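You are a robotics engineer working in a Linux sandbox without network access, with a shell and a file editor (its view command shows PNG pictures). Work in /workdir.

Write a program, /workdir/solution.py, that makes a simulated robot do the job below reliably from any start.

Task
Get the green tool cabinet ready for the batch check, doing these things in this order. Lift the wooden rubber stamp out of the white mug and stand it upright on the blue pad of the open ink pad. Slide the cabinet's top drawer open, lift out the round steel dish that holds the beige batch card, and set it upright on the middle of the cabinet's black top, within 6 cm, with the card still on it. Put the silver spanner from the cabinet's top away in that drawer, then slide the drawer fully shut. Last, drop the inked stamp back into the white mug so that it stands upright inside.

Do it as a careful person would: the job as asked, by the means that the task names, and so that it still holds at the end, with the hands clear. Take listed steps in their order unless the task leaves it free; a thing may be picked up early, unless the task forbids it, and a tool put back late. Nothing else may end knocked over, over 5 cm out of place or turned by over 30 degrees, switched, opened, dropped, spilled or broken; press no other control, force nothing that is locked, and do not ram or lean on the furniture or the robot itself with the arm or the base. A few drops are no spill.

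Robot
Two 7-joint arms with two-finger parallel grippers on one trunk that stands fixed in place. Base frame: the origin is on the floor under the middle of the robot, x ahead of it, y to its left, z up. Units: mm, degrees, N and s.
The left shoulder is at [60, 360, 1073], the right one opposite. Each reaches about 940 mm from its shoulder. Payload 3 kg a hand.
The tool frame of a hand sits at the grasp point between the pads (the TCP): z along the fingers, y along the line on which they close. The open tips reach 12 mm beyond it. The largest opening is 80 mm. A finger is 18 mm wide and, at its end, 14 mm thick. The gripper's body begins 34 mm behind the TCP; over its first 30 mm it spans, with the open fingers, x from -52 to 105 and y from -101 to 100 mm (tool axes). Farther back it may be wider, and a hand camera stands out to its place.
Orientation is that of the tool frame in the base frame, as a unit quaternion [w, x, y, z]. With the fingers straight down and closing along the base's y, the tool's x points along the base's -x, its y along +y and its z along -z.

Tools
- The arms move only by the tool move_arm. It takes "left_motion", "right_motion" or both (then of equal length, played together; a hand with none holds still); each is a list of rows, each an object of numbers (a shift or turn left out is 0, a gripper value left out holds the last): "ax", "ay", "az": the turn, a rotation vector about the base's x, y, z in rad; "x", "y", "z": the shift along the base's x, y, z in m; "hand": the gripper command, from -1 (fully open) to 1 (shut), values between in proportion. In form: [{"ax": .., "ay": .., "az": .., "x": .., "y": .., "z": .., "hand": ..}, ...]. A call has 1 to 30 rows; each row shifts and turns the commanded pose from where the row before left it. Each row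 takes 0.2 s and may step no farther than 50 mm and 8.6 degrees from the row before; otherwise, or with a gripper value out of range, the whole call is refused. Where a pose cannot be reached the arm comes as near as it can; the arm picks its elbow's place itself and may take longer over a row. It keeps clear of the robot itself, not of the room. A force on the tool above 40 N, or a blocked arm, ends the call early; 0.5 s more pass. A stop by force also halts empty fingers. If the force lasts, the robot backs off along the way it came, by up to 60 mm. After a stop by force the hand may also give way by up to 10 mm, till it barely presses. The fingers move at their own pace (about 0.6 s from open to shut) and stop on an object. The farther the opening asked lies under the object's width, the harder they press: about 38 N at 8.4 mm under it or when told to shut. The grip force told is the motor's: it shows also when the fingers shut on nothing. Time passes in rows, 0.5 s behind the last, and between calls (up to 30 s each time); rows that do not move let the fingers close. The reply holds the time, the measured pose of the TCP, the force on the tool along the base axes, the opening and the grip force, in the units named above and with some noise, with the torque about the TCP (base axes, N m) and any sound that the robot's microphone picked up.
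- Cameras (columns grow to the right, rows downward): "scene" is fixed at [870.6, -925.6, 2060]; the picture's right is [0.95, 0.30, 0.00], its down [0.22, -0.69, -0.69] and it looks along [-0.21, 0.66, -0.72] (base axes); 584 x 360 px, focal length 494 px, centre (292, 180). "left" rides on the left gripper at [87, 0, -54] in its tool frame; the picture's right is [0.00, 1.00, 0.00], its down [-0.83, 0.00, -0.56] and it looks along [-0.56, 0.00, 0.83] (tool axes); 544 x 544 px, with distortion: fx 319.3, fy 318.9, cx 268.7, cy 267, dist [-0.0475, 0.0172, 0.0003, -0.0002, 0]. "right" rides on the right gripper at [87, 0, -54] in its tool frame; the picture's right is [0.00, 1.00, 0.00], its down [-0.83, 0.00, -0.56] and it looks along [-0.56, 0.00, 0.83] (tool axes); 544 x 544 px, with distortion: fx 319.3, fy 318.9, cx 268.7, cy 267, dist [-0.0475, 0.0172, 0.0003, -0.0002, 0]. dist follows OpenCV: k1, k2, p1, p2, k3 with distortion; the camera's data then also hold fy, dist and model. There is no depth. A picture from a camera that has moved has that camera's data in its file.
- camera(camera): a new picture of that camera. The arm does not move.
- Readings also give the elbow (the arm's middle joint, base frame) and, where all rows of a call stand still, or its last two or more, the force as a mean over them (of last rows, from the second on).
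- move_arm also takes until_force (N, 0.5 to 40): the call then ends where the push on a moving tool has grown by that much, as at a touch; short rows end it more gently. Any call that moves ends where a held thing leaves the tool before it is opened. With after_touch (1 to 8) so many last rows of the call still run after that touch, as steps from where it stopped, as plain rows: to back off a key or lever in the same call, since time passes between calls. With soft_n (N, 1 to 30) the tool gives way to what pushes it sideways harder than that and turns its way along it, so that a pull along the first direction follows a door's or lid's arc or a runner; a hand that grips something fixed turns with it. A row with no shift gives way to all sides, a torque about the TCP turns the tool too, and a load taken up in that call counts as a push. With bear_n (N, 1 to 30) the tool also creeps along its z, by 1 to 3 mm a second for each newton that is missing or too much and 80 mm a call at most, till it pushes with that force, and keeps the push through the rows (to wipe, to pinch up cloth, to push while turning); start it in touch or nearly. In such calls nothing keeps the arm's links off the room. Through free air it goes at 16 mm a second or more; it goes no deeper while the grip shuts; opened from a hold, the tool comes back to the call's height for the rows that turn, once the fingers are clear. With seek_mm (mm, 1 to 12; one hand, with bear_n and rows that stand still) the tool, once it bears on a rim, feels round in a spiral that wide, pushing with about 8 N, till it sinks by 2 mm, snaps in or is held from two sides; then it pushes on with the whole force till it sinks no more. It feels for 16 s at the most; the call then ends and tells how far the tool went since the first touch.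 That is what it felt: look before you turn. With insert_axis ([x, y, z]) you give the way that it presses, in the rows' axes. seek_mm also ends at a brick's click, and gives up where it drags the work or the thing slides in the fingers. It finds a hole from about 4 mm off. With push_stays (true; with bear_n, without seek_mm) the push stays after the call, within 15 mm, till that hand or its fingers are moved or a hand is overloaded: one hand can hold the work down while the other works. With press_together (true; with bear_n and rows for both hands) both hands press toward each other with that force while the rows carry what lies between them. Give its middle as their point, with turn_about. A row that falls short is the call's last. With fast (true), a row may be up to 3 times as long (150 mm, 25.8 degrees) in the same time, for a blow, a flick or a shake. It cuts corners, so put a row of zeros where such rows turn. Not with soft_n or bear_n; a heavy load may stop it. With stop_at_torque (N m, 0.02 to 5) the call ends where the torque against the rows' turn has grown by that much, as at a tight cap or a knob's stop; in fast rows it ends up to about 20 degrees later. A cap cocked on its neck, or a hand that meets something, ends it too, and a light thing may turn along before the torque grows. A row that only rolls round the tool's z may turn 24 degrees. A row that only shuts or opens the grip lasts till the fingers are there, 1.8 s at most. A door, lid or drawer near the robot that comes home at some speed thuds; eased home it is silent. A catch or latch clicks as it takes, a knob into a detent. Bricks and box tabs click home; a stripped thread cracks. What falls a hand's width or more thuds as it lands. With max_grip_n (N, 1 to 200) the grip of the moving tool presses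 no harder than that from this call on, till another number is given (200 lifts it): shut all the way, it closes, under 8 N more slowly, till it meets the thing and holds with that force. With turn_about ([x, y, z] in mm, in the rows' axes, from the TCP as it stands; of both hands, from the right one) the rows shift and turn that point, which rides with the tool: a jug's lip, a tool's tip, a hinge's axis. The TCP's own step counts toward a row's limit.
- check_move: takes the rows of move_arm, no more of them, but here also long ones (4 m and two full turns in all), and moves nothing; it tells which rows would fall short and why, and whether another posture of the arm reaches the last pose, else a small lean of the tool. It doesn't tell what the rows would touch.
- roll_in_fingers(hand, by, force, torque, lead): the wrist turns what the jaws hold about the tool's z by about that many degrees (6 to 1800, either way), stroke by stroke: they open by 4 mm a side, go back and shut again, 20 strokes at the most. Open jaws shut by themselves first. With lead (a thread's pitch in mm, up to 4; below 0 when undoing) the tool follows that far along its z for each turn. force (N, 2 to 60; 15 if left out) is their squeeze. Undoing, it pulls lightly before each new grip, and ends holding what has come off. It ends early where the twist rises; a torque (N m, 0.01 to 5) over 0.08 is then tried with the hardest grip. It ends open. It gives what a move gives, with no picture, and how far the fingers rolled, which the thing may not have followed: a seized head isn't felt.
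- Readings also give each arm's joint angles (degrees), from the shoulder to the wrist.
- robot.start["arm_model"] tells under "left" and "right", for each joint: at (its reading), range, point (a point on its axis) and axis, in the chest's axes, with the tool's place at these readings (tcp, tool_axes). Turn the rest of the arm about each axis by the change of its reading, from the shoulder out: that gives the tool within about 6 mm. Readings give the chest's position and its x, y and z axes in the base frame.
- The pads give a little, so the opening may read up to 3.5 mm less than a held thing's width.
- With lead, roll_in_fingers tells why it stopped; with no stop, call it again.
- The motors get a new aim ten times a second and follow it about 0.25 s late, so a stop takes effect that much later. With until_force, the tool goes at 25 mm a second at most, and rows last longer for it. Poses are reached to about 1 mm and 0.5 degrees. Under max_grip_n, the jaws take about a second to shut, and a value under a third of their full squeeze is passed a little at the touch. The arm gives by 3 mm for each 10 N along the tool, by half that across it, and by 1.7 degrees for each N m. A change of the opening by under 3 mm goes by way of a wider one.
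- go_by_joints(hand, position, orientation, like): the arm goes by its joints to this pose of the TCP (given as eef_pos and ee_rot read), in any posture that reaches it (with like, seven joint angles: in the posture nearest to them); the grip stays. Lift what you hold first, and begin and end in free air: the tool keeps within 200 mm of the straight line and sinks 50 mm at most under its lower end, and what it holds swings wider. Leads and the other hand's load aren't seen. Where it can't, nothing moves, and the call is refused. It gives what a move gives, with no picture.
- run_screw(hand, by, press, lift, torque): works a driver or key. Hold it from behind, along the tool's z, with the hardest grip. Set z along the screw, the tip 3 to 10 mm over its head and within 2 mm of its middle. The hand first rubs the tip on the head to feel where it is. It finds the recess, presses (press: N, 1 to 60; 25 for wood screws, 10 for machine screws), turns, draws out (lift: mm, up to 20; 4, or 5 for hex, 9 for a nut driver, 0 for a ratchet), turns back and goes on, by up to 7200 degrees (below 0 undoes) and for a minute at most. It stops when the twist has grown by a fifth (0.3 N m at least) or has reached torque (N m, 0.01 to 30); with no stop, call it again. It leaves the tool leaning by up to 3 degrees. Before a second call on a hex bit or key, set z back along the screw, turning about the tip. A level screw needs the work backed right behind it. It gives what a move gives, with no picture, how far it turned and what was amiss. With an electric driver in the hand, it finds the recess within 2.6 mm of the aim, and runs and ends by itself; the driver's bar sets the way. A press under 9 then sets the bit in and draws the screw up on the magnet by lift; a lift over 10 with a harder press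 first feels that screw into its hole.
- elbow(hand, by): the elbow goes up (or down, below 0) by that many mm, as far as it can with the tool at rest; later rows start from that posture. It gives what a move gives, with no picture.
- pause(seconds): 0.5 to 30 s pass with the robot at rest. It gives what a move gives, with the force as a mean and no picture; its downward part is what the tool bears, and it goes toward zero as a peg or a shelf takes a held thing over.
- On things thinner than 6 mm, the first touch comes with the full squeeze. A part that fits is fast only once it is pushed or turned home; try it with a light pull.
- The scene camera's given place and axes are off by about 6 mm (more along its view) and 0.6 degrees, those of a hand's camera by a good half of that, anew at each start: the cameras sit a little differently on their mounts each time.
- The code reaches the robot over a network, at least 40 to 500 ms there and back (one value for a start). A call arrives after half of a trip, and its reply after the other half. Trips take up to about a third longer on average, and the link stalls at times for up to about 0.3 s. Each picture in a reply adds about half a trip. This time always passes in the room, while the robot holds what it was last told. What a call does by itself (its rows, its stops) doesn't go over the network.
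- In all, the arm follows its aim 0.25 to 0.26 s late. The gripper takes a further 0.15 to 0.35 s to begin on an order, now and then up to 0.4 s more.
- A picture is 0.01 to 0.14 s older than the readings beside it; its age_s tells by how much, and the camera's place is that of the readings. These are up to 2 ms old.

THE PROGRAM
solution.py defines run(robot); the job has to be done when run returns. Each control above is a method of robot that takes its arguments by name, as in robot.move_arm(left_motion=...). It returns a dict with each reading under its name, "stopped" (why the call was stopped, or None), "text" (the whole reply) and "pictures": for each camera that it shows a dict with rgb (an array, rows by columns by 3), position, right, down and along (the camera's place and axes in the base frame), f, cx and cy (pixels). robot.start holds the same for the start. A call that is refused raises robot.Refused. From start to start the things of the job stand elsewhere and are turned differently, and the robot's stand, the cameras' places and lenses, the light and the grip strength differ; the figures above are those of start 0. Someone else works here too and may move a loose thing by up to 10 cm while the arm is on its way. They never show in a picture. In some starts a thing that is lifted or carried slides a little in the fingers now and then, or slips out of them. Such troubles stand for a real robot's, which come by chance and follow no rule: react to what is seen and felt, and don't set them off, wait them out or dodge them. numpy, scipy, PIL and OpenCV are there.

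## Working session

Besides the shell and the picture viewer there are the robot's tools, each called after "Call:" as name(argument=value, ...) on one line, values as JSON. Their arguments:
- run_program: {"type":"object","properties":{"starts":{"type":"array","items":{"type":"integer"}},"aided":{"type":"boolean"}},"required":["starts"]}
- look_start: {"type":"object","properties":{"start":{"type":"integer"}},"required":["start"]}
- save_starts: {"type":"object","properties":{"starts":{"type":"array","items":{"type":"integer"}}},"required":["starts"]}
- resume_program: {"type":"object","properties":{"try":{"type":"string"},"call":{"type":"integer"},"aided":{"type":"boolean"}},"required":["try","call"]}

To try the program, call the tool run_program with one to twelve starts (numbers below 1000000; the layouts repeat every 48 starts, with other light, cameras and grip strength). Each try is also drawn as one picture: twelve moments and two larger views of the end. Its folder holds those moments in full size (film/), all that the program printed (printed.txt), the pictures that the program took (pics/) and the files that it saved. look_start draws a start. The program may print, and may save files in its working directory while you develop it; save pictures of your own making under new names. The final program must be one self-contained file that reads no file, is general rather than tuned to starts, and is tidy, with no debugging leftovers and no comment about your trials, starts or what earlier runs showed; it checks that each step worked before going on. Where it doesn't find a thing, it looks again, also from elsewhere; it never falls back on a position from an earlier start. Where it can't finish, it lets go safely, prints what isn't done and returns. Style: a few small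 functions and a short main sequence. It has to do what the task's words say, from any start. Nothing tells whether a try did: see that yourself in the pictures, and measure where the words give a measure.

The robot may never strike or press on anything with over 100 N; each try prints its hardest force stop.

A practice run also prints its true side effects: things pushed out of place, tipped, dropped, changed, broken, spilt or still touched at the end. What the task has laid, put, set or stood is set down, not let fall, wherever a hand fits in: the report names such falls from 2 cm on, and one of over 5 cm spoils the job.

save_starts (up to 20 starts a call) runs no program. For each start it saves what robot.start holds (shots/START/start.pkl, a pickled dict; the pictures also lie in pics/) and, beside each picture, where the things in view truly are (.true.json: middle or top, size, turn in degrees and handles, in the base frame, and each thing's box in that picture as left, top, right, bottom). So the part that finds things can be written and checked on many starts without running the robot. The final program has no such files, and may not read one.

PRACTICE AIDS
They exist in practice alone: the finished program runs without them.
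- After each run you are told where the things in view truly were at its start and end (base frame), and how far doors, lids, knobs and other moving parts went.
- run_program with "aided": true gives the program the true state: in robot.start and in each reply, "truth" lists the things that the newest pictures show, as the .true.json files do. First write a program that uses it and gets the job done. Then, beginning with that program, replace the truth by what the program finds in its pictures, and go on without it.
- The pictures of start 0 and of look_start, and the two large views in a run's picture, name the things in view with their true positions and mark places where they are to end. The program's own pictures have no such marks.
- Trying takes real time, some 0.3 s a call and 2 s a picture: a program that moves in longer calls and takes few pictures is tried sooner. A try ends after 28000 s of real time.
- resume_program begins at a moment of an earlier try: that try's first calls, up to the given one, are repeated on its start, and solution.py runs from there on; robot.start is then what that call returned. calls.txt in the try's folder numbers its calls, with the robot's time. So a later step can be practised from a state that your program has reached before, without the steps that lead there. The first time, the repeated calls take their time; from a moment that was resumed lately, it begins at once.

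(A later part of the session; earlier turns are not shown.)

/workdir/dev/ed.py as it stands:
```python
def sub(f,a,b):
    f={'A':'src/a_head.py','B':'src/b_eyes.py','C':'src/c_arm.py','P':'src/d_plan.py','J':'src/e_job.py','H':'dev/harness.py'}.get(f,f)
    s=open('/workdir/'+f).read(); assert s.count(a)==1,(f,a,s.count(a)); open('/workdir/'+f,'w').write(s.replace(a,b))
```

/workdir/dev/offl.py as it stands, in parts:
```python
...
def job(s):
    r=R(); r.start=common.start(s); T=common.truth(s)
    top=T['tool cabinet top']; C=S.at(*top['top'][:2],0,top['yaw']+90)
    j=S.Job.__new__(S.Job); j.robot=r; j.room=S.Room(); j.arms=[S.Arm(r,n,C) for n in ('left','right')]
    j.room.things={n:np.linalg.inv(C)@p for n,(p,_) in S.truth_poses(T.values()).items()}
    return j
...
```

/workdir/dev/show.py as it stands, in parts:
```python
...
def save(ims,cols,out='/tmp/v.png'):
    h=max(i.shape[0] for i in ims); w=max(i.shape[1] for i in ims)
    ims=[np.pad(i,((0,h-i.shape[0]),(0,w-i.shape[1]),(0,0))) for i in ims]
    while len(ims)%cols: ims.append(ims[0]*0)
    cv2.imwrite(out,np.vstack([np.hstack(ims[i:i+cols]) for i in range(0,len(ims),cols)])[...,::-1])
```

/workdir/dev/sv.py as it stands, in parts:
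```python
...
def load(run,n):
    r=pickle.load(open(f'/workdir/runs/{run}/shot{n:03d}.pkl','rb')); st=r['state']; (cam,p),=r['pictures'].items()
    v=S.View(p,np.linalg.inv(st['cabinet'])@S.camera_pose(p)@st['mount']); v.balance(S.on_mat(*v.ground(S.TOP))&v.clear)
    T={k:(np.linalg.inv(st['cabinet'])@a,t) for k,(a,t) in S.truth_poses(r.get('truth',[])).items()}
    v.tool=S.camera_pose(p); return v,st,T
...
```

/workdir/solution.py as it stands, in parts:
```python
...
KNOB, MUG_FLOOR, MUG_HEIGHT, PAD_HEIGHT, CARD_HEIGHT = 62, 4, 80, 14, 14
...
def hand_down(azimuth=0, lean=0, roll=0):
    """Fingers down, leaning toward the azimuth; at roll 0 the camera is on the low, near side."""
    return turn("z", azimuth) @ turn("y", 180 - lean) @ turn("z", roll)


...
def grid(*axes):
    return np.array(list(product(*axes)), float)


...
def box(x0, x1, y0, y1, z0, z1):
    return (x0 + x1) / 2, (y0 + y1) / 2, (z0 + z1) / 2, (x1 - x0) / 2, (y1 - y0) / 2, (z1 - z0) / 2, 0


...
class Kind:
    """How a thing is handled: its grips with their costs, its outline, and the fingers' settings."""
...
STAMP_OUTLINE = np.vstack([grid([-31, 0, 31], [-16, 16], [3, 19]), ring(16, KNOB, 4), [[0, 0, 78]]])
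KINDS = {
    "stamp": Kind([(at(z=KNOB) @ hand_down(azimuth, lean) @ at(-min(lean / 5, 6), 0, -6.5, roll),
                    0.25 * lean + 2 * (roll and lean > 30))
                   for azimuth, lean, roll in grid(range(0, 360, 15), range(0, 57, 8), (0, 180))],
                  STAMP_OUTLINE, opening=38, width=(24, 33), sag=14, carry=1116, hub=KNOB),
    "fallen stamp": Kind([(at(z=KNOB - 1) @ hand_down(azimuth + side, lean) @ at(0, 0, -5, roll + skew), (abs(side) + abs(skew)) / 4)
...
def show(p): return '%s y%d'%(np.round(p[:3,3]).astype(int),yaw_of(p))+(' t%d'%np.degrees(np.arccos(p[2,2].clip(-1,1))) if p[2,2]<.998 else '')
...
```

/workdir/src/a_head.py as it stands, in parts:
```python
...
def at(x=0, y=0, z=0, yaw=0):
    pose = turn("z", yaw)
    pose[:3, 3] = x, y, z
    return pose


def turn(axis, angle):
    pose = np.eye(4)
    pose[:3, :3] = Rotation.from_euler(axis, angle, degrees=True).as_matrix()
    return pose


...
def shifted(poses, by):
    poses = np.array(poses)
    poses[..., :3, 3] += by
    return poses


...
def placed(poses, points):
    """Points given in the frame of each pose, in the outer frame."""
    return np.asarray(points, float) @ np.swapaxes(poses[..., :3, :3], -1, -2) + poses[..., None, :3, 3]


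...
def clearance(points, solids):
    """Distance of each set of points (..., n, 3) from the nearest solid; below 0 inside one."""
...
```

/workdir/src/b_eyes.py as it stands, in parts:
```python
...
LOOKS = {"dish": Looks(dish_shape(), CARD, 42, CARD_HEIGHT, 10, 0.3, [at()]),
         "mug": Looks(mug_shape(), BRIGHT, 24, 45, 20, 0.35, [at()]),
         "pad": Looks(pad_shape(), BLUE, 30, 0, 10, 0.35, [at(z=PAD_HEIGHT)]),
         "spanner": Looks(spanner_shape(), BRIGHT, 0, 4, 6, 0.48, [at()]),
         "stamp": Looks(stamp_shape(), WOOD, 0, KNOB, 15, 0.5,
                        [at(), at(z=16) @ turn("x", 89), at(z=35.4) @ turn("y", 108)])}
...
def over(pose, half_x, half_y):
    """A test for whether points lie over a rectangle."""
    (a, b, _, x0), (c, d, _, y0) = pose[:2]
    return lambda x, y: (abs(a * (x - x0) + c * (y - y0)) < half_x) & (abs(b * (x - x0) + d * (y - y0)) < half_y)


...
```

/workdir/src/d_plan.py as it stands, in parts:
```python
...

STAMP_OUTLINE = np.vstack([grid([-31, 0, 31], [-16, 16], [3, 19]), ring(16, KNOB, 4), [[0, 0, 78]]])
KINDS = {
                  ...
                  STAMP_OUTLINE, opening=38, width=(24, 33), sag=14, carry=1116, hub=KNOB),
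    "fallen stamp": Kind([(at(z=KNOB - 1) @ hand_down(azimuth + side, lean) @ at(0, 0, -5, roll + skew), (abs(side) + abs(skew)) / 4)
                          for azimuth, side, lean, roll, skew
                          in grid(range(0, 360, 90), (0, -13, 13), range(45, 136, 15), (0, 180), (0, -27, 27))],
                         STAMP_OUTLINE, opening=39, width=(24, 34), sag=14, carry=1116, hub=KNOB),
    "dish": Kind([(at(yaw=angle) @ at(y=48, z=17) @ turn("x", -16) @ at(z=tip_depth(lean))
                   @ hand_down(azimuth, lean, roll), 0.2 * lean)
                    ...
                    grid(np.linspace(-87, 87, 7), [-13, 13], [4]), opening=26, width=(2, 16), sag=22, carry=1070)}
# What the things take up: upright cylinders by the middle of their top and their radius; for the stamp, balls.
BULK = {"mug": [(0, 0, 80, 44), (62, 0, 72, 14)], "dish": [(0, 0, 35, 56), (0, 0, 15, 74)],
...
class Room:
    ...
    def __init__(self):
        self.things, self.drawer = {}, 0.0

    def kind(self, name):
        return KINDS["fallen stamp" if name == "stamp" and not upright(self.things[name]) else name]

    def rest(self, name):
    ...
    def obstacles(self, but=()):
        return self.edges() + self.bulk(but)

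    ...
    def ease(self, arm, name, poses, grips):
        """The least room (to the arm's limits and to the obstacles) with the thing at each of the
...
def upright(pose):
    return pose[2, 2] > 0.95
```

```bash
cd /workdir && grep -n "stopped" runs/047_start546/log.txt | grep -v "hand): touch" | cut -c1-260; echo; sed -n 232,366p runs/047_start549/log.txt | grep -v "see mug\|see pad\|see stamp \|see dish" | cut -c1-200; echo; sed -n 386,420p runs/047_start549/log.txt | cut -c1-200
```

```text
54:#32 55.5 L move 7  [-113.6  -58.7 1124.4] F [0 1 0] w 0.1 q [ 27  48   5  42   4  76 -30] stopped in row 7 (left hand): the held thing left the tool; the commanded pose is now the measured one
79:#49 84.5 L move 18  [-100.9   15.1 1133.2] F [0 1 1] w 0.0 q [ 27  38  -3  59   6  69 -16] stopped in row 8 (left hand): the held thing left the tool; the commanded pose is now the measured one
112:#68 123.3 R move 26 3 [-117.3   -1.6 1028.9] F [0 0 0] w 0.0 q [ 31  48 -20  59  50  80  75] stopped in row 14 (right hand): the held thing left the tool; the commanded pose is now the measured one
277:#177 341.5 L move 21 14 [-205.2  -29.1  975.2] F [-1  0  1] w 0.1 q [ 46  26 -14 107 -64  20  91] stopped in row 4 (left hand): the force on the tool passed its limit at 40 N (the readings are from after the stop); the commanded pose is now the measured on
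379:#245 487.6 R move 6  [-140.6 -100.7 1138.5] F [0 0 0] w 0.2 q [29 20 -7 86 -5 59 28] heard: thud stopped in row 6 (right hand): the held thing left the tool; the commanded pose is now the measured one

plan spanner 30.8 left True
#157 345.9 R move 3  [ -85.3  -19.5 1220.1] F [0 0 0] w 21.8 q [ 24  41  -3  40  -1  83 -78]
#158 348.7 R go_b 0  [-372.5 -511.  1350.2] F [0 0 0] w 21.8 q [-24  -9  -1  87   0 102   0]
#159 350.1 L move 1  [-373.   614.8 1350.2] F [0 0 1] w 26.2 q [-25  -9   0  87   0 102   0]
#160 352.6 L go_b 0  [-169.   103.7 1219.5] F [ 1 -1  0] w 26.2 q [ 25  39   2  40  -1 102 -59]
#161 354.1 L move 3  [-133.2   85.7 1100.4] F [ 0 -1  1] w 26.2 q [ 25  42   2  52  -1  86 -59]
#162 camera left
   see spanner! 0.91 [-131   85  960] y-85 err [ 0.3 -3.4 -0. ]
#163 357.4 L move 6  [-130.5   82.4  996.9] F [0 0 0] w 26.2 q [ 24  43   2  66  -2  71 -59]
#164 359.9 L move 9 4 [-131.3   87.   972.5] F [0 0 0] w 26.2 q [ 24  43   2  70  -2  67 -59]
#165 361.3 L move 1  [-131.4   87.1  972.5] F [0 0 0] w 12.6 q [ 24  43   2  70  -2  67 -59]
#166 363.9 L move 8  [-132.2   88.7 1081. ] F [ 0 -1  0] w 12.6 q [ 24  40   3  58  -2  82 -59]
      off [-0.9  4.1 -2. ] lean 0
#167 camera left
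#168 368.1 L move 12  [-403.     1.8 1080.6] F [ 0  0 -1] w 12.6 q [ 43   5   2 111   0  64  46]
#169 camera left
#170 370.8 L move 6  [-403.5    2.7  973.4] F [0 0 0] w 12.6 q [ 46  11  -1 119   0  50  45]
#171 376.1 L move 26 3 [-403.1    0.2  876.1] F [0 0 0] w 0.0 q [ 46  21   0 122   0  37  46] stopped in row 21 (left hand): the held thing left the tool; the commanded pose is now the measured one
early 11.101201781432884
#172 377.4 L move 1  [-403.1    0.3  876. ] F [0 0 0] w 23.9 q [ 46  21   0 122   0  37  46]
#173 380.1 L move 9  [-403.    -1.3 1099.1] F [0 1 0] w 23.9 q [ 45   4   1 109   0  67  46]
#174 381.6 L move 3  [-403.8   -0.7 1219.1] F [0 0 1] w 23.9 q [44  3  2 93  0 84 46]
#175 384.8 L go_b 0  [-373.4  614.8 1349.9] F [0 0 0] w 23.9 q [-25  -9   0  87   0 102   0]
#176 388.4 R go_b 0  [-633.     0.6 1369.9] F [1 0 0] w 21.8 q [ 67 -31  -1 106  -8 102  64]
#177 camera right
   see spanner! 0.85 [-402   -3  852] y0 err [-0.5 -2.9 -0. ]
plan spanner 30.8 left True
#178 397.9 R go_b 0  [-371.8 -511.1 1350. ] F [ 0 -1  1] w 21.8 q [-23  -9  -2  87   0 102   0]
#179 399.8 L move 1  [-373.4  614.6 1349.7] F [0 0 1] w 26.1 q [-25  -9   0  87   0 102   0]
#180 402.6 L go_b 0  [-402.    -2.6 1219.6] F [0 0 0] w 26.1 q [30  4 16 92 -1 84 46]
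#181 404.0 L move 3  [-400.    -3.3 1095.1] F [0 1 0] w 26.1 q [ 30   5  16 109  -1  66  47]
      off [ 2.  -0.2 -2.9] lean 0
#182 camera left
   see spanner! 0.89 [-401    0  852] y0 err [ 0.5  0.5 -0. ]
#183 407.6 L move 10  [-400.5    1.2  887.7] F [0 0 0] w 26.1 q [ 34  20  12 121  -6  39  50]
#184 410.2 L move 9 4 [-401.6    0.8  867.1] F [0 0 0] w 26.1 q [ 34  22  11 122  -7  36  51]
#185 411.6 L move 1  [-401.6    0.8  867.1] F [0 0 1] w 12.9 q [ 34  22  11 122  -7  36  51]
#186 414.0 L move 13  [-402.9   -1.3  957.3] F [1 1 0] w 0.1 q [ 33  13  13 120  -4  47  49] stopped in row 8 (left hand): the held thing left the tool; the commanded pose is now the measured one
      off [  -1.9   -1.6 -125.7] lean 0
#187 415.4 L move 1  [-403.3   -1.3  956.6] F [0 0 0] w 24.1 q [ 33  13  13 120  -4  47  49]
#188 417.4 L move 6  [-403.1    1.2 1099.5] F [1 0 0] w 24.1 q [ 32   4  13 110  -1  66  47]
#189 418.9 L move 3  [-402.7   -3.6 1217.7] F [ 0 -1  0] w 24.1 q [32  4 14 93 -1 84 47]
#190 422.3 L go_b 0  [-372.3  614.3 1350. ] F [0 0 0] w 24.1 q [-26  -9   0  87   0 102   0]
#191 425.6 R go_b 0  [-631.7   -3.  1370.3] F [0 0 0] w 21.8 q [ 60 -30   1 104  -2 105  61]
#192 camera right
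   see spanner! 0.91 [-403  -18  852] y3 err [-0.3 -1.6 -0. ] true [-402  -16  852] y3 tilt 179
plan spanner 30.8 left True
#193 435.2 R go_b 0  [-371.2 -511.5 1350.1] F [1 0 1] w 21.8 q [-23  -8  -2  87   0 102   0]
#194 438.0 L move 1  [-373.3  614.9 1350. ] F [0 0 0] w 25.9 q [-26  -9   0  87   0 102   0]
#195 441.4 L go_b 0  [-402.6  -17.2 1219.8] F [-1  0  1] w 25.9 q [30  6 18 90 -2 85 52]
#196 443.6 L move 3  [-403.4  -20.1 1094.5] F [-1  0  0] w 25.9 q [ 30   7  18 107  -2  67  52]
      off [-0.6 -2.3 -3.5] lean 0
#197 camera left
   see spanner! 0.89 [-402  -15  852] y4 err [ 0.   1.2 -0. ] true [-402  -16  852] y3 tilt 179
#198 447.2 L move 10  [-401.8  -15.1  887.6] F [0 1 0] w 25.9 q [ 35  22  12 119  -7  40  55]
#199 449.8 L move 9 4 [-403.   -16.3  865.6] F [0 0 0] w 25.9 q [ 35  24  11 119  -8  37  56]
#200 451.2 L move 1  [-403.   -16.1  865.5] F [1 1 0] w 0.0 q [ 35  24  11 119  -8  37  56]
#201 453.1 L move 1  [-403.   -16.1  865.5] F [1 0 0] w 24.2 q [ 35  24  11 119  -8  37  56]
#202 455.8 L move 10  [-404.8  -16.5 1099. ] F [ 0  0 -2] w 24.2 q [ 34   6  14 107  -2  67  52]
#203 457.2 L move 3  [-405.8  -15.5 1222.2] F [ 0 -1  0] w 24.2 q [33  5 14 91 -1 85 52]
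      off [-3.3 -0.5  2.2] lean 0
#204 460.8 L go_b 0  [-372.7  613.9 1349.8] F [0 0 0] w 24.2 q [-25  -9   0  87   0 102   0]
#205 464.1 R go_b 0  [-632.7  -16.8 1370.3] F [0 0 0] w 21.8 q [ 60 -32   1 105  -2 105  60]
#206 camera right
   see spanner! 0.93 [-460  -92  852] y1 err [ 0.4 -1.8 -0. ] true [-460  -90  852] y1 tilt 179
plan spanner 30.8 left True
#207 472.1 R go_b 0  [-371.7 -511.2 1350. ] F [ 0 -1  0] w 21.8 q [-23  -9  -2  87   0 102   0]
#208 474.5 L move 1  [-372.7  614.5 1349.8] F [ 0 -1  0] w 26.3 q [-25  -9   0  87   0 102   0]
#209 478.4 L go_b 0  [-459.9  -92.7 1220.5] F [ 0  0 -1] w 26.3 q [  62   10   -7   84    1   86 -124]
#210 479.8 L move 3  [-460.6  -92.3 1094.9] F [0 0 0] w 26.3 q [  61   10   -6  102    1   68 -124]
#211 camera left
   see spanner! 0.26 [-463  -93  852] y0 err [-2.2 -2.3 -0. ] true [-460  -90  852] y1 tilt 179
#212 482.7 L move 1  [-461.5  -93.2 1116.4] F [0 0 1] w 26.3 q [  61   10   -5  100    1   71 -124]
#213 camera left
   see spanner! 0.24 [-462  -92  852] y0 err [-1.8 -1.8 -0. ] true [-460  -90  852] y1 tilt 179
#214 486.1 L move 3  [-460.1  -91.2 1220.2] F [0 0 0] w 26.3 q [  59   10   -4   84    1   86 -124]
#215 489.9 L go_b 0  [-373.5  614.9 1350.2] F [0 0 0] w 26.3 q [-23  -9  -2  87   0 102   0]
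#216 493.5 R go_b 0  [-689.8  -92.2 1370.1] F [0 0 0] w 21.8 q [ 64 -46   0 114  -3 111  63]
#217 camera right
   see spanner! 0.93 [-459  -92  852] y1 err [ 1.  -2.2 -0. ] true [-460  -90  852] y1 tilt 179
plan spanner 26.0 left True
#218 501.4 R go_b 0  [-371.6 -511.7 1350.3] F [-1  0  0] w 21.8 q [-23  -9  -2  87   0 102   0]
#219 502.4 L move 1  [-373.2  614.6 1350.2] F [ 0 -1  0] w 26.3 q [-23  -9  -2  87   0 102   0]
#220 506.2 L go_b 0  [-483.2  -93.  1219.7] F [0 0 0] w 26.3 q [  61    8   -4   87    0   86 -122]
#221 507.6 L move 3  [-484.   -93.1 1098.5] F [0 0 1] w 26.3 q [  60    8   -2  104    0   68 -122]
#222 camera left
   see spanner! 0.31 [-462  -92  852] y0 err [-1.8 -1.7 -0. ] true [-460  -90  852] y1 tilt 179
#223 510.2 L move 1  [-458.9  -92.  1117.8] F [0 1 0] w 26.3 q [  58   10   -3   99    1   72 -124]
#224 camera left
   see spanner! 0.24 [-462  -92  852] y0 err [-1.6 -1.9 -0. ] true [-460  -90  852] y1 tilt 179
#225 513.6 L move 3  [-457.4  -92.6 1218.1] F [-1  1  0] w 26.3 q [  57   10   -2   84    0   86 -124]
#226 517.5 L go_b 0  [-373.6  615.2 1349.9] F [-2  1  0] w 26.3 q [-21  -9  -3  87   0 102   0]
#227 521.1 R go_b 0  [-689.4  -92.3 1370.1] F [0 0 0] w 21.8 q [ 64 -46   0 114  -3 111  63]
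#228 camera right
   see spanner! 0.93 [-459  -92  852] y0 err [ 1.3 -2.1 -0. ] true [-460  -90  852] y1 tilt 179
plan spanner 26.0 left True
#229 529.1 R go_b 0  [-372.1 -511.8 1350.4] F [0 0 0] w 21.8 q [-24  -9  -1  87   0 102   0]
#230 530.2 L move 1  [-372.9  614.5 1350. ] F [0 0 0] w 26.3 q [-21  -9  -3  87   0 102   0]
#231 533.9 L go_b 0  [-434.5  -91.  1219.9] F [0 0 0] w 26.3 q [37 20 18 69  4 98 55]
#232 536.0 L move 3  [-435.1  -91.9 1099.2] F [ 0 -1  0] w 26.3 q [36 18 18 90  4 80 53]
#233 camera left
   see spanner! 0.57 [-460  -89  852] y0 err [ 0.5  0.9 -0. ] true [-460  -90  852] y1 tilt 179
#234 540.1 L move 11  [-460.9  -88.6  890.3] F [0 1 0] w 26.3 q [ 39  28  15 108   4  52  52]
#235 542.7 L move 9 4 [-458.9  -90.1  866.9] F [-1  0  0] w 26.3 q [ 40  30  15 108   3  50  51]
#236 544.1 L move 1  [-458.8  -90.1  867.1] F [0 0 0] w 12.6 q [ 40  30  15 108   3  50  51]
#237 547.7 L move 13  [-457.9  -89.5 1083.6] F [0 0 0] w 0.0 q [38 15 16 96  6 76 52] heard: thud
#238 549.1 L move 1  [-457.8  -89.5 1083.8] F [-1  0  1] w 23.8 q [38 15 16 96  6 76 52]
#239 550.1 L move 1  [-457.7  -89.4 1098.9] F [0 0 0] w 23.8 q [38 15 16 94  6 78 52]
#240 551.5 L move 3  [-459.7  -89.1 1218. ] F [0 1 0] w 23.8 q [38 15 17 77  6 95 55]
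#241 555.0 L go_b 0  [-373.1  614.5 1349.6] F [ 0  0 -1] w 23.8 q [-26  -9   1  87   0 102   0]
#242 558.5 R go_b 0  [-688.9  -92.1 1370.5] F [-1  1  0] w 21.8 q [ 64 -46   0 114  -3 111  63]
#243 camera right
   see spanner! 0.95 [-457  -95  852] y-1 err [ 1.5 -1.6 -0. ] true [-458  -93  852] y-1 tilt 179
plan spanner 27.8 left True
#244 566.6 R go_b 0  [-371.9 -511.  1350. ] F [0 0 0] w 21.8 q [-23  -9  -1  87   0 102   0]
#245 569.2 L move 1  [-373.4  614.6 1349.7] F [0 1 1] w 26.2 q [-26  -9   1  87   0 102   0]
#246 572.3 L go_b 0  [-445.1  -95.5 1219.9] F [ 0  0 -1] w 26.2 q [48 12  8 81 -2 87 54]
#247 573.7 L move 3  [-442.9  -93.8 1096.3] F [0 0 0] w 26.2 q [47 12  8 99 -2 69 54]
#248 camera left
   see spanner! 0.89 [-458  -92  852] y-1 err [ 0.8  1.5 -0. ] true [-458  -93  852] y-1 tilt 179
#249 577.4 L move 10  [-447.1  -91.2  889.3] F [ 0 -1  0] w 26.2 q [ 49  26   6 112  -4  43  56]
#250 580.0 L move 9 4 [-444.6  -93.2  865.1] F [0 0 0] w 26.2 q [ 49  28   6 111  -4  40  56]
#251 581.5 L move 1  [-444.5  -93.2  865.3] F [0 0 0] w 13.3 q [ 49  28   6 112  -4  40  56]
#252 584.9 L move 13  [-445.7  -95.2 1080.7] F [ 0  0 -1] w 13.3 q [ 48  13   8 101  -2  67  54]
      off [-0.1 -3.1 -2.3] lean 0
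#253 camera left
#254 587.1 L move 4  [-389.1   -2.3 1079.9] F [ 0 -1 -1] w 13.3 q [ 41   7   4 109  -1  65  45]
      off [ 1.8 -2.3 -3.1] lean 0
#255 camera left
#256 589.9 L move 6  [-387.3   -1.6  974. ] F [1 0 0] w 13.3 q [ 40  13   4 116  -1  50  45]
      off [ 3.6 -1.6 -1. ] lean 0
#257 596.0 L move 26 3 [-393.6    0.4  865.2] F [-1  0  2] w 13.3 q [ 41  23   4 120  -3  37  47] stopped in row 24 (left hand): touch
early 0.49513137312148636
#258 597.4 L move 1  [-393.6    0.3  865.2] F [ 0 -1 -1] w 24.1 q [ 41  23   4 120  -3  37  47]
#259 600.2 L move 10  [-392.9    1.4 1099. ] F [0 0 0] w 24.1 q [ 39   5   6 108  -1  67  45]

   see mug! 0.69 [-123 -200  960] y0 err [ 0.6 -2.3 -0. ]
   see pad 0.88 [ 64 143 974] y28 err [-1.4 -3.  -0. ]
   see stamp! 0.91 [ 64 144 974] y25 err [ 0.6 -1.3 -0. ]
plan stamp -4.8 left True
plan relay stamp 14.8 left
#275 654.8 R go_b 0  [-370.9 -510.4 1350.1] F [0 0 0] w 21.8 q [-24  -9  -1  87   0 102   0]
#276 656.2 L move 1  [-373.3  614.6 1349.9] F [0 0 0] w 38.0 q [-25  -9   0  87   0 102   0]
#277 660.1 L go_b 0  [ -61.5  152.8 1220. ] F [1 0 0] w 38.0 q [   0   22   23   89  -54   23 -126]
#278 661.5 L move 2  [ -61.5  151.7 1137.6] F [0 0 0] w 38.0 q [   4   25   16   92  -67   17 -111]
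#279 camera left
   see pad 0.93 [ 63 144 974] y28 err [-2.2 -2.3 -0. ]
   see stamp! 1.03 [ 62 143 974] y26 err [-0.9 -2.1 -0. ]
#280 665.5 L move 9  [  60.4  144.5 1069.5] F [ 0 -1  1] w 38.0 q [   7   56   18   55  -58   22 -129]
#281 668.1 L move 9 4 [  61.2  142.8 1042.8] F [0 0 0] w 38.0 q [   8   58   16   54  -59   20 -127]
#282 669.5 L move 1  [  61.2  142.8 1042.9] F [0 0 0] w 30.1 q [   8   58   16   54  -59   20 -127]
#283 671.8 L move 6  [  60.8  142.3 1118.9] F [1 0 0] w 0.0 q [   6   54   21   52  -54   27 -135] stopped in row 6 (left hand): the held thing left the tool; the commanded pose is now the measured on
      off [ 0.4 -1.  -5.7] lean 56
#284 673.2 L move 1  [  60.7  142.  1119. ] F [-1  0  0] w 36.0 q [   6   54   21   52  -54   27 -135]
#285 674.2 L move 1  [  60.8  142.1 1119. ] F [0 1 1] w 36.0 q [   6   54   21   52  -54   27 -135]
#286 675.8 L move 3  [  56.7  143.5 1220.2] F [1 0 0] w 36.0 q [   8   54   26   38  -47   39 -147]
#287 680.7 L go_b 0  [-260.3  183.3 1369.8] F [-1 -1  0] w 36.0 q [19  2  6 77 -5 86 17]
#288 camera left
   see dish 0.74 [ -2   2 960] y100 err [ 0.4  1.9 -0. ]
   see mug 0.36 [-121 -197  960] y0 err [ 3.  1. -0.]
   see pad 0.57 [ 64 147 974] y25 err [-1.4  0.4 -0. ]
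   see stamp! 0.82 [ 91 111 976] y26 t89 err [ 0.1 -0.8 -0. ] true [ 91 111 976] y25 t90 tilt 89
plan stamp -inf None False
#289 685.9 L go_b 0  [-373.8  615.9 1349.5] F [0 0 0] w 36.0 q [-26  -9   0  87   0 102   0]
cpu 84.691229931
```

```bash
cd /workdir && sed -n 262,310p runs/047_start546/log.txt | grep -v "see mug\|see pad\|see stamp \|see dish" | cut -c1-330; echo; for d in runs/0[2-4]*; do if [ -f $d/log.txt ]; then grep -H "passed its limit" $d/log.txt | cut -c1-110; fi; done | tail -30
```

```text
#167 319.5 L move 26 3 [-39.2  32.7 993.1] F [ 1  0 -3] w 3.6 q [ 29  50  -6  60  -7  51 -99] stopped in row 23 (left hand): touch
early 3.655823024866887
#168 321.4 L move 1  [-40.   31.7 992.7] F [-1  0  0] w 22.1 q [ 29  50  -6  60  -7  51 -99]
#169 323.0 L move 5  [ -40.7   32.4 1098.9] F [ 1  0 -1] w 22.1 q [  28   50   -5   46   -7   66 -101]
#170 324.1 L move 2  [ -83.7   29.1 1112.8] F [ 0  0 -1] w 22.1 q [ 30  36  -6  66  -9  59 -98]
#171 camera left
plan spanner -32.3 left True
shove 3.33721923828125 left [-211.6  -29.2  976.1] [ 0.7 -0.  -0.7] [62.  -0.3  0. ]
#172 329.5 L move 3  [ -87.    31.4 1218.8] F [0 0 0] w 22.1 q [  29   42   -4   42   -8   78 -101]
#173 334.0 L go_b 0  [-211.6  -29.4 1220.1] F [1 0 0] w 22.1 q [ 45   9  -9  98 -38  41  58]
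#174 335.2 L move 1  [-211.5  -29.4 1220. ] F [1 0 0] w 0.1 q [ 45   9  -9  98 -38  41  58]
#175 337.8 L move 9  [-211.1  -29.3 1006.7] F [0 1 0] w 0.1 q [ 46  22 -13 108 -61  22  87]
#176 340.3 L move 10 4 [-212.9  -29.7  975.5] F [0 0 2] w 0.1 q [ 47  25 -15 108 -65  20  93]
#177 341.5 L move 21 14 [-205.2  -29.1  975.2] F [-1  0  1] w 0.1 q [ 46  26 -14 107 -64  20  91] stopped in row 4 (left hand): the force on the tool passed its limit at 40 N (the readings are from after the stop); the commanded pose is now the measured one
#178 343.6 L move 7  [-214.4  -26.8 1103.9] F [0 0 0] w 0.1 q [ 43  14  -9 108 -50  29  73]
#179 344.8 L move 3  [-213.6  -29.1 1218.7] F [ 1  1 -1] w 0.1 q [ 42   9  -5  99 -38  41  59]
#180 347.5 L go_b 0  [-371.9  565.4 1350.5] F [0 0 0] w 0.1 q [-23  -9  -2  87   0 102   0]
#181 350.2 R go_b 0  [-430.1  -28.3 1370.1] F [0 0 0] w 36.9 q [41 -8  2 85 -5 97 42]
#182 camera right
   see spanner! 0.85 [-190  -31  960] y83 err [ 0.1 -1.6 -0. ]
plan spanner 14.6 left True
#183 357.7 R go_b 0  [-372.4 -561.3 1350.4] F [0 0 0] w 36.9 q [-24  -9   0  87   0 102   0]
#184 358.9 L move 1  [-371.8  565.  1349.3] F [1 0 1] w 26.0 q [-23  -9  -2  87   0 101   0]
#185 361.3 L go_b 0  [-192.7    8.2 1219.6] F [0 0 0] w 26.0 q [ 26  39   8  40  -5 102 -65]
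#186 362.6 L move 3  [-184.5    7.6 1097.7] F [ 1 -1  0] w 26.0 q [ 26  32   5  70  -2  79 -66]
#187 camera left
   see spanner! 0.43 [-189  -31  960] y83 err [ 1.6 -2.  -0. ]
#188 364.8 L move 2  [-191.1  -29.7 1178.9] F [0 0 0] w 26.0 q [ 30  42   5  40  -4  98 -63]
#189 camera left
   see spanner! 0.95 [-190  -31  960] y83 err [ 0.1 -1.7 -0. ]
#190 368.5 L move 10  [-186.7    4.9  995.6] F [0 0 0] w 26.0 q [ 26  34   6  81  -4  65 -65]
#191 370.9 L move 9 4 [-185.4    5.1  974.7] F [0 0 0] w 26.0 q [ 25  35   6  82  -3  63 -64]
#192 372.1 L move 1  [-185.3    5.2  974.5] F [0 0 0] w 14.0 q [ 25  35   6  82  -3  63 -64]
#193 374.3 L move 8  [-185.1    4.9 1083.3] F [ 0 -1  0] w 14.0 q [ 25  32   6  72  -3  77 -65]
#194 camera left
#195 377.8 L move 12  [-364.2    1.2 1082.3] F [0 0 0] w 14.0 q [  20    4   20  112   -1   64 -139]
#196 camera left
#197 379.9 L move 6  [-366.1   -0.1  975.4] F [ 0  0 -1] w 14.0 q [  20   11   19  120   -5   50 -137]
#198 385.7 L move 26 3 [-364.4   -0.4  866.8] F [0 1 0] w 14.0 q [  25   22   14  122   -9   36 -135] stopped in row 24 (left hand): touch
early 1.8611737598896294
#199 386.9 L move 1  [-364.6    0.7  866.7] F [ 0 -1  0] w 23.6 q [  25   22   14  123   -9   36 -135]
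#200 389.4 L move 10  [-364.6    1.3 1099.9] F [ 0  0 -1] w 23.6 q [  22    3   18  111   -1   67 -140]
#201 390.2 L move 1  [-366.6    1.5 1097.9] F [-1  0 -1] w 23.6 q [  22    3   18  111   -1   66 -140]

runs/020_start40/log.txt:#118 277.4 L go_b 0  [ 177.4  409.9 1324.1] F [-1 -1  1] w 38.5 q [ 0  6 -3 76 -2 88 
runs/021_start29/log.txt:#191 362.4 L move 26 3 [-322.8  -31.4  905.1] F [-1  0  2] w 13.9 q [-14  -9  33 154 
runs/022_start29/log.txt:#119 237.9 L move 26 3 [-323.  -131.6  899. ] F [ 0  0 -1] w 13.7 q [-16  -3  35 156 
runs/022_start77/log.txt:#350 641.4 L move 1  [-91.1 179.2 972.5] F [0 0 1] w 12.7 q [-33 -11  -1 147   0  44 
runs/023_start55/log.txt:#124 250.2 L move 1  [-360.4   14.7  864.7] F [0 0 0] w 20.5 q [ 26  23   5 120  -4  
runs/025_start66/log.txt:#92 199.4 L move 21 14 [-200.3  -28.1  975.3] F [0 1 0] w 14.2 q [ 45  26 -14 107 -63
runs/027_start43/log.txt:#29 59.8 R move 21 14 [ 82.1  25.2 975. ] F [1 1 0] w 13.9 q [  33   62  -23   53  -1
runs/028_start19/log.txt:#11 25.9 L move 5  [-399.9  -49.6  915.9] F [-2  2  5] w 24.0 q [  8  34  43 133 -98 
runs/028_start40/log.txt:#11 22.1 R move 5  [-399.4 -101.3  915.9] F [4 2 0] w 23.9 q [-26  24   6 136 112  80
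runs/028_start55/log.txt:#11 21.7 L move 4  [-431.    -4.5  923.5] F [-1 -1  6] w 9.4 q [  11   24   40  146 -
runs/028_start55/log.txt:#14 25.9 L move 7  [-462.1   -0.3  934.7] F [0 0 0] w 58.9 q [   7   11   46  150 -12
runs/028_start55/log.txt:#15 27.2 L move 7  [-462.5    0.1  937.5] F [0 0 0] w 66.2 q [   6    9   46  150 -12
runs/028_start55/log.txt:#16 28.5 L go_b 0  [-443.     2.4  944. ] F [-1 -1  1] w 66.2 q [   7   12   45  145 
runs/028_start67/log.txt:#11 22.8 L move 4  [-433.6  -50.6  916. ] F [-3 -2  4] w 24.0 q [ 10  36  45 132 -95 
runs/028_start7/log.txt:#11 21.8 L move 4  [-403.9   -1.1  915.9] F [-1  0  3] w 24.1 q [  10   25   38  144 -
runs/030_start23/log.txt:#29 57.9 L move 7  [-241.9  -76.5  931.7] F [-3 -3 -2] w 12.0 q [ 43  -9 -36 153 -65 
runs/030_start71/log.txt:#29 61.2 L move 6  [-238.   -77.6  930.4] F [-3 -4 -1] w 11.8 q [ 43  -8 -36 153 -63 
runs/047_start546/log.txt:#177 341.5 L move 21 14 [-205.2  -29.1  975.2] F [-1  0  1] w 0.1 q [ 46  26 -14 107
```

```bash
cd /workdir && for d in runs/0{21,22,23,25,26,47}_*; do if [ -f $d/log.txt ]; then n=$(grep -c "left the tool" $d/log.txt); p=$(grep -c "^plan \(stamp\|dish\|spanner\)" $d/log.txt); echo -n "$(basename $d):$n/$p "; fi; done; echo
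```

```text
021_start0:0/6 021_start24:1/11 021_start25:0/7 021_start29:0/13 021_start37:0/7 021_start4:0/4 021_start42:0/9 021_start43:0/4 021_start44:0/8 021_start45:0/6 021_start46:0/7 021_start47:0/2 022_start11:1/7 022_start143:0/5 022_start29:0/7 022_start40:0/6 022_start47:0/5 022_start58:0/5 022_start77:5/28 022_start78:3/13 022_start88:0/6 022_start95:0/6 023_start125:3/7 023_start48:0/6 023_start49:0/6 023_start50:1/8 023_start51:0/4 023_start52:0/4 023_start53:0/6 023_start54:0/4 023_start55:1/8 023_start56:0/5 023_start57:0/6 023_start77:2/9 025_start60:0/7 025_start61:1/8 025_start62:0/6 025_start63:0/8 025_start64:0/4 025_start65:0/4 025_start66:0/7 025_start67:0/5 025_start68:0/6 025_start69:0/6 025_start70:0/4 025_start72:0/6 026_start73:0/7 026_start74:0/6 026_start75:0/6 026_start76:0/4 026_start79:0/7 026_start80:0/4 026_start81:1/7 026_start82:0/4 026_start83:0/6 026_start84:0/5 026_start85:0/7 026_start86:0/6 047_start543:0/6 047_start546:4/14 047_start549:5/16 
```

```bash
cd /workdir
cat > dev/mc.py <<'E'
# offline: how often can a stamp that slipped be taken up again?
import sys; sys.path.insert(0,'/workdir/dev')
from offl import *
import pickle,os
def samples():
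    if os.path.exists('/tmp/mc.pkl'): return pickle.load(open('/tmp/mc.pkl','rb'))
    rng=np.random.default_rng(1); out=[]
    for s in range(48):
        if s in (23,41): continue
        j=job(s); T=j.room.things
        if len(T)<4: continue
        n=0
        while n<24:
            things=dict(T); late=n%2
            if late: things.pop('spanner'); things['dish']=S.at(z=960,yaw=rng.uniform(0,360))
            j.room.things=things
            t=rng.choice([0,1,rng.uniform()],p=[.2,.35,.45]); p=T['mug'][:2,3]*(1-t)+T['pad'][:2,3]*t+rng.normal(0,42,2)
            rest=S.LOOKS['stamp'].rests[1 if rng.uniform()<.75 else 2]@S.turn('z',180*rng.integers(2))
            pose=S.at(*p,960,rng.uniform(0,360)); pose=pose@S.at(*-(rest@[0,0,30,1])[:2])@rest
            pts=S.placed(pose,S.STAMP_OUTLINE)
            on=S.over(T['pad'],45,28)(*S.placed(pose,[[0,0,30]])[0][:2])
            if on: pose=S.shifted(pose,[0,0,14]); pts=pts+[0,0,14]
            if S.clearance(pts,j.room.obstacles(['stamp']+['pad']*int(on)))<0 or (abs(pts[:,:2])>S.MAT).any(): continue
            things['stamp']=pose; out.append((s,things)); n+=1
    pickle.dump(out,open('/tmp/mc.pkl','wb')); return out
if __name__=='__main__':
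    jobs={}; res=[]
    for s,things in samples():
        j=jobs.setdefault(s,None) or job(s); jobs[s]=j; j.room.things=things
        take=max(j.room.ease(a,'stamp',things['stamp'][None],j.room.kind('stamp').grips).max() for a in j.arms)
        res.append((s,take))
    res=np.array(res); np.save(sys.argv[1],res)
    print(len(res),'none',np.mean(res[:,1]<-100).round(3),'tight',np.mean((res[:,1]>-100)&(res[:,1]<=0)).round(3),'0-9',np.mean((res[:,1]>0)&(res[:,1]<=9)).round(3))
    print({int(s):int((res[res[:,0]==s,1]<-100).sum()) for s in np.unique(res[:,0])})
E
time python dev/mc.py /tmp/mc0.npy
```

```text
1104 none 0.099 tight 0.043 0-9 0.126
{0: 0, 1: 3, 2: 6, 3: 0, 4: 1, 5: 2, 6: 3, 7: 1, 8: 1, 9: 2, 10: 0, 11: 12, 12: 1, 13: 5, 14: 3, 15: 3, 16: 3, 17: 0, 18: 1, 19: 2, 20: 4, 21: 12, 22: 0, 24: 0, 25: 5, 26: 1, 27: 1, 28: 1, 29: 1, 30: 0, 31: 0, 32: 0, 33: 3, 34: 0, 35: 1, 36: 0, 37: 2, 38: 0, 39: 0, 40: 14, 42: 11, 43: 1, 44: 1, 45: 0, 46: 2, 47: 0}
real	0m15.933s
user	0m15.666s
sys	0m0.363s
```

```bash
cd /workdir && cat > dev/mc2.py <<'E'
import sys; sys.path.insert(0,'/workdir/dev')
from mc import *
from solution import *
P=LOOKS['stamp'].shape[:,:3]
def clear(grips,opening,m=2):
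    hand=[box(-20,20,-100,100,-99,-34),box(-52,0,-15,15,-83,-45),box(72,109,-15,15,-83,-49)]
    hand+=[box(-9,9,*sorted([s*opening/2,s*(opening/2+t)]),-34,z) for s in (-1,1) for t,z in ((14.5,11),(21,-10))]
    return [(g,c) for g,c in grips if clearance(placed(np.linalg.inv(g),P),hand)>m]
K=KINDS['fallen stamp']
sets={}
old=list(zip(K.grips,K.costs)); sets['old']=(old,39); sets['knob']=(clear(old,39,0),39)
T=[(at(yaw=end)@at(23,0,9.5)@hand_down(az,90+tilt,roll+skew)@at(z=-4),0) for end,az,tilt,roll,skew in grid((0,180),range(90,271,15),(0,-14,14),(-90,90),(0,-14,14))]
sets['T']=(clear(T,39),39)
W=[(at(yaw=end)@at(21,0,9.5)@turn('x',skew)@hand_down(180,lean,roll)@at(z=-2),0) for end,skew,lean,roll in grid((0,180),(0,-14,14),range(60,181,15),(0,180))]
sets['W']=(clear(W,46),46)
L=[(at(yaw=end)@at(0,4,9.5)@turn('y',skew)@hand_down(270,lean,roll)@at(z=-2),0) for end,skew,lean,roll in grid((0,180),(0,-14,14),range(75,166,12),(0,180))]
sets['L']=(clear(L,76),76)
print({k:len(v[0]) for k,v in sets.items()},len(T),len(W),len(L))
jobs={}; res={k:[] for k in sets}
for s,things in samples():
    j=jobs.setdefault(s,None) or job(s); jobs[s]=j; j.room.things=things
    for k,(g,o) in sets.items():
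        KINDS['fallen stamp']=kind=Kind(g,STAMP_OUTLINE,o,(0,0),14,1116,KNOB)
        res[k].append(max(j.room.ease(a,'stamp',things['stamp'][None],kind.grips).max() for a in j.arms))
res={k:np.array(v) for k,v in res.items()}; pickle.dump(res,open('/tmp/mc2.pkl','wb'))
for ks in (['old'],['knob'],['knob','T'],['knob','T','W'],['knob','T','L'],['knob','T','W','L']):
    b=np.max([res[k] for k in ks],0); print(ks,'none',np.mean(b<-100).round(3),'tight',np.mean((b>-100)&(b<=0)).round(3),'0-9',np.mean((b>0)&(b<=9)).round(3))
for (s,t),v in zip(samples(),b):
    if v<-100:
        j=jobs[s]; p=t['stamp']; k=placed(p,[[0,0,62],[0,0,9]])
        print(s,show(p),'reach knob/base',[[int(np.hypot(*(q-a.shoulder)[:2])) for q in k] for a in j.arms],'dish' in t)
E
time python dev/mc2.py
```

```text
{'old': 504, 'knob': 396, 'T': 372, 'W': 108, 'L': 96} 468 108 96
['old'] none 0.099 tight 0.043 0-9 0.126
['knob'] none 0.131 tight 0.042 0-9 0.124
['knob', 'T'] none 0.033 tight 0.02 0-9 0.069
['knob', 'T', 'W'] none 0.021 tight 0.021 0-9 0.066
['knob', 'T', 'L'] none 0.027 tight 0.015 0-9 0.066
['knob', 'T', 'W', 'L'] none 0.015 tight 0.016 0-9 0.063
2 [132 230 995] y149 t108 reach knob/base [[1003, 956], [1137, 1113]] True
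2 [117 223 995] y127 t108 reach knob/base [[978, 941], [1100, 1094]] True
6 [  72 -123  976] y-31 t89 reach knob/base [[989, 986], [808, 844]] False
7 [  29 -148  976] y26 t89 reach knob/base [[948, 990], [916, 922]] True
9 [  39 -202  976] y-172 t89 reach knob/base [[997, 1027], [929, 921]] False
11 [120   0 995] y-60 t108 reach knob/base [[922, 962], [922, 929]] True
11 [135  84 976] y135 t89 reach knob/base [[927, 947], [918, 967]] False
20 [  69 -161  976] y69 t89 reach knob/base [[933, 971], [955, 1008]] False
21 [104  57 976] y-21 t89 reach knob/base [[979, 977], [1025, 988]] False
21 [116 118 976] y20 t89 reach knob/base [[1008, 974], [1015, 1017]] True
37 [146 251 976] y-34 t89 reach knob/base [[922, 937], [961, 1007]] True
40 [178  30 995] y85 t108 reach knob/base [[951, 909], [1009, 997]] False
40 [   3 -238  976] y-144 t89 reach knob/base [[1143, 1093], [1010, 960]] False
40 [106 -61 976] y-48 t89 reach knob/base [[972, 954], [932, 954]] True
40 [  96 -130  976] y32 t89 reach knob/base [[1072, 1020], [1030, 984]] True
40 [  60 -144  976] y165 t89 reach knob/base [[960, 1004], [938, 949]] True
46 [148 208 976] y-145 t89 reach knob/base [[883, 921], [1039, 1042]] True
real	0m50.537s
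user	0m49.899s
sys	0m0.696s
```

```bash
cd /workdir && cat > /tmp/e1.py <<'E'
import sys; sys.path.insert(0,'/workdir/dev')
from ed import sub
sub('P','''    "fallen stamp": Kind([(at(z=KNOB - 1) @ hand_down(azimuth + side, lean) @ at(0, 0, -5, roll + skew), (abs(side) + abs(skew)) / 4)
                          for azimuth, side, lean, roll, skew
                          in grid(range(0, 360, 90), (0, -13, 13), range(45, 136, 15), (0, 180), (0, -27, 27))],
                         STAMP_OUTLINE, opening=39, width=(24, 34), sag=14, carry=1116, hub=KNOB),
''','')
sub('P','''STAMP_OUTLINE = np''','''def fallen_stamp(grips, opening, width):
    """A way to take the fallen stamp, but for those grips at which the open hand would touch it."""
    hand = [box(-20, 20, -100, 100, -99, -34), box(-52, 0, -15, 15, -83, -45),
            *[box(-9, 9, *sorted([s * opening / 2, s * (opening / 2 + thick)]), -34, end)
              for s in (-1, 1) for thick, end in ((14.5, 11), (21, -10))]]
    room = clearance(placed(np.linalg.inv([grip for grip, _ in grips]), LOOKS["stamp"].shape[:, :3]), hand)
    return Kind([grip for grip, free in zip(grips, room) if free > 1], STAMP_OUTLINE, opening, width, sag=14, carry=1116, hub=KNOB)


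STAMP_OUTLINE = np''')
sub('P','''# What the things take up''','''# The fallen stamp is taken by its knob, or else across its block's thickness, width or length.
BY_KNOB = fallen_stamp([(at(z=KNOB - 1) @ hand_down(azimuth + side, lean) @ at(0, 0, -5, roll + skew), (abs(side) + abs(skew)) / 4)
                        for azimuth, side, lean, roll, skew
                        in grid(range(0, 360, 90), (0, -13, 13), range(45, 136, 15), (0, 180), (0, -27, 27))], 39, (24, 34))
BY_BLOCK = [
    fallen_stamp([(at(yaw=end) @ at(23, 0, 9.5) @ hand_down(azimuth, 90 + side, roll + skew) @ at(z=-4), 4 + (abs(side) + abs(skew)) / 4)
                  for end, azimuth, side, roll, skew
                  in grid((0, 180), range(90, 271, 15), (0, -14, 14), (-90, 90), (0, -14, 14))], 39, (12, 24)),
    *[fallen_stamp([(at(yaw=end) @ at(out, 0, 9.5) @ turn("x", skew) @ hand_down(180, lean, roll) @ at(z=-2), 4 + abs(skew) / 4)
                    for end, skew, lean, roll in grid((side, side + 180), (0, -14, 14), range(66, 175, 12), (0, 180))],
                   size + 16, (size - 6, size + 7)) for side, out, size in ((0, 21, 30), (90, 4, 60))]]
# What the things take up''')
sub('P','''        self.things, self.drawer = {}, 0.0

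    def kind(self, name):
        return KINDS["fallen stamp" if name == "stamp" and not upright(self.things[name]) else name]
''','''        self.things, self.drawer, self.hold = {}, 0.0, BY_KNOB

    def fallen(self, name):
        return name == "stamp" and not upright(self.things[name])

    def kind(self, name):
        return self.hold if self.fallen(name) else KINDS[name]

    def holds(self, name):
        """Try out each way of taking a thing, and end with the usual one."""
        for self.hold in BY_BLOCK * self.fallen(name) + [BY_KNOB]:
            yield self.hold
''')
E
python /tmp/e1.py; grep -n "roomy\|halfway\|KINDS\[" src/*.py
```

```text
src/d_plan.py:76:        return self.hold if self.fallen(name) else KINDS[name]
src/d_plan.py:155:    def roomy(self, arms, name):
src/d_plan.py:180:        room = clearance(placed(poses, KINDS[name].outline), self.obstacles([name]))
src/d_plan.py:235:        clear = placed(poses, KINDS[name].outline)[..., 0].max(1) < FACE - 10
src/d_plan.py:269:    def halfway(self, arms, name, goals):
src/e_job.py:167:        if room.roomy(self.arms, name) or room.kind(name) is KINDS["stamp"]:
src/e_job.py:177:        slide it clear or set it down halfway."""
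src/e_job.py:178:        room, missed, nudges, laid, halfway = self.room, [], 0, True, False
src/e_job.py:188:            stops = room.halfway(self.arms, name, aims()) if arm and worth < (-50 if halfway and laid else 8) else None
src/e_job.py:190:            halfway = bool(detour) and detour[0] > worth + 6
src/e_job.py:191:            if halfway:
```

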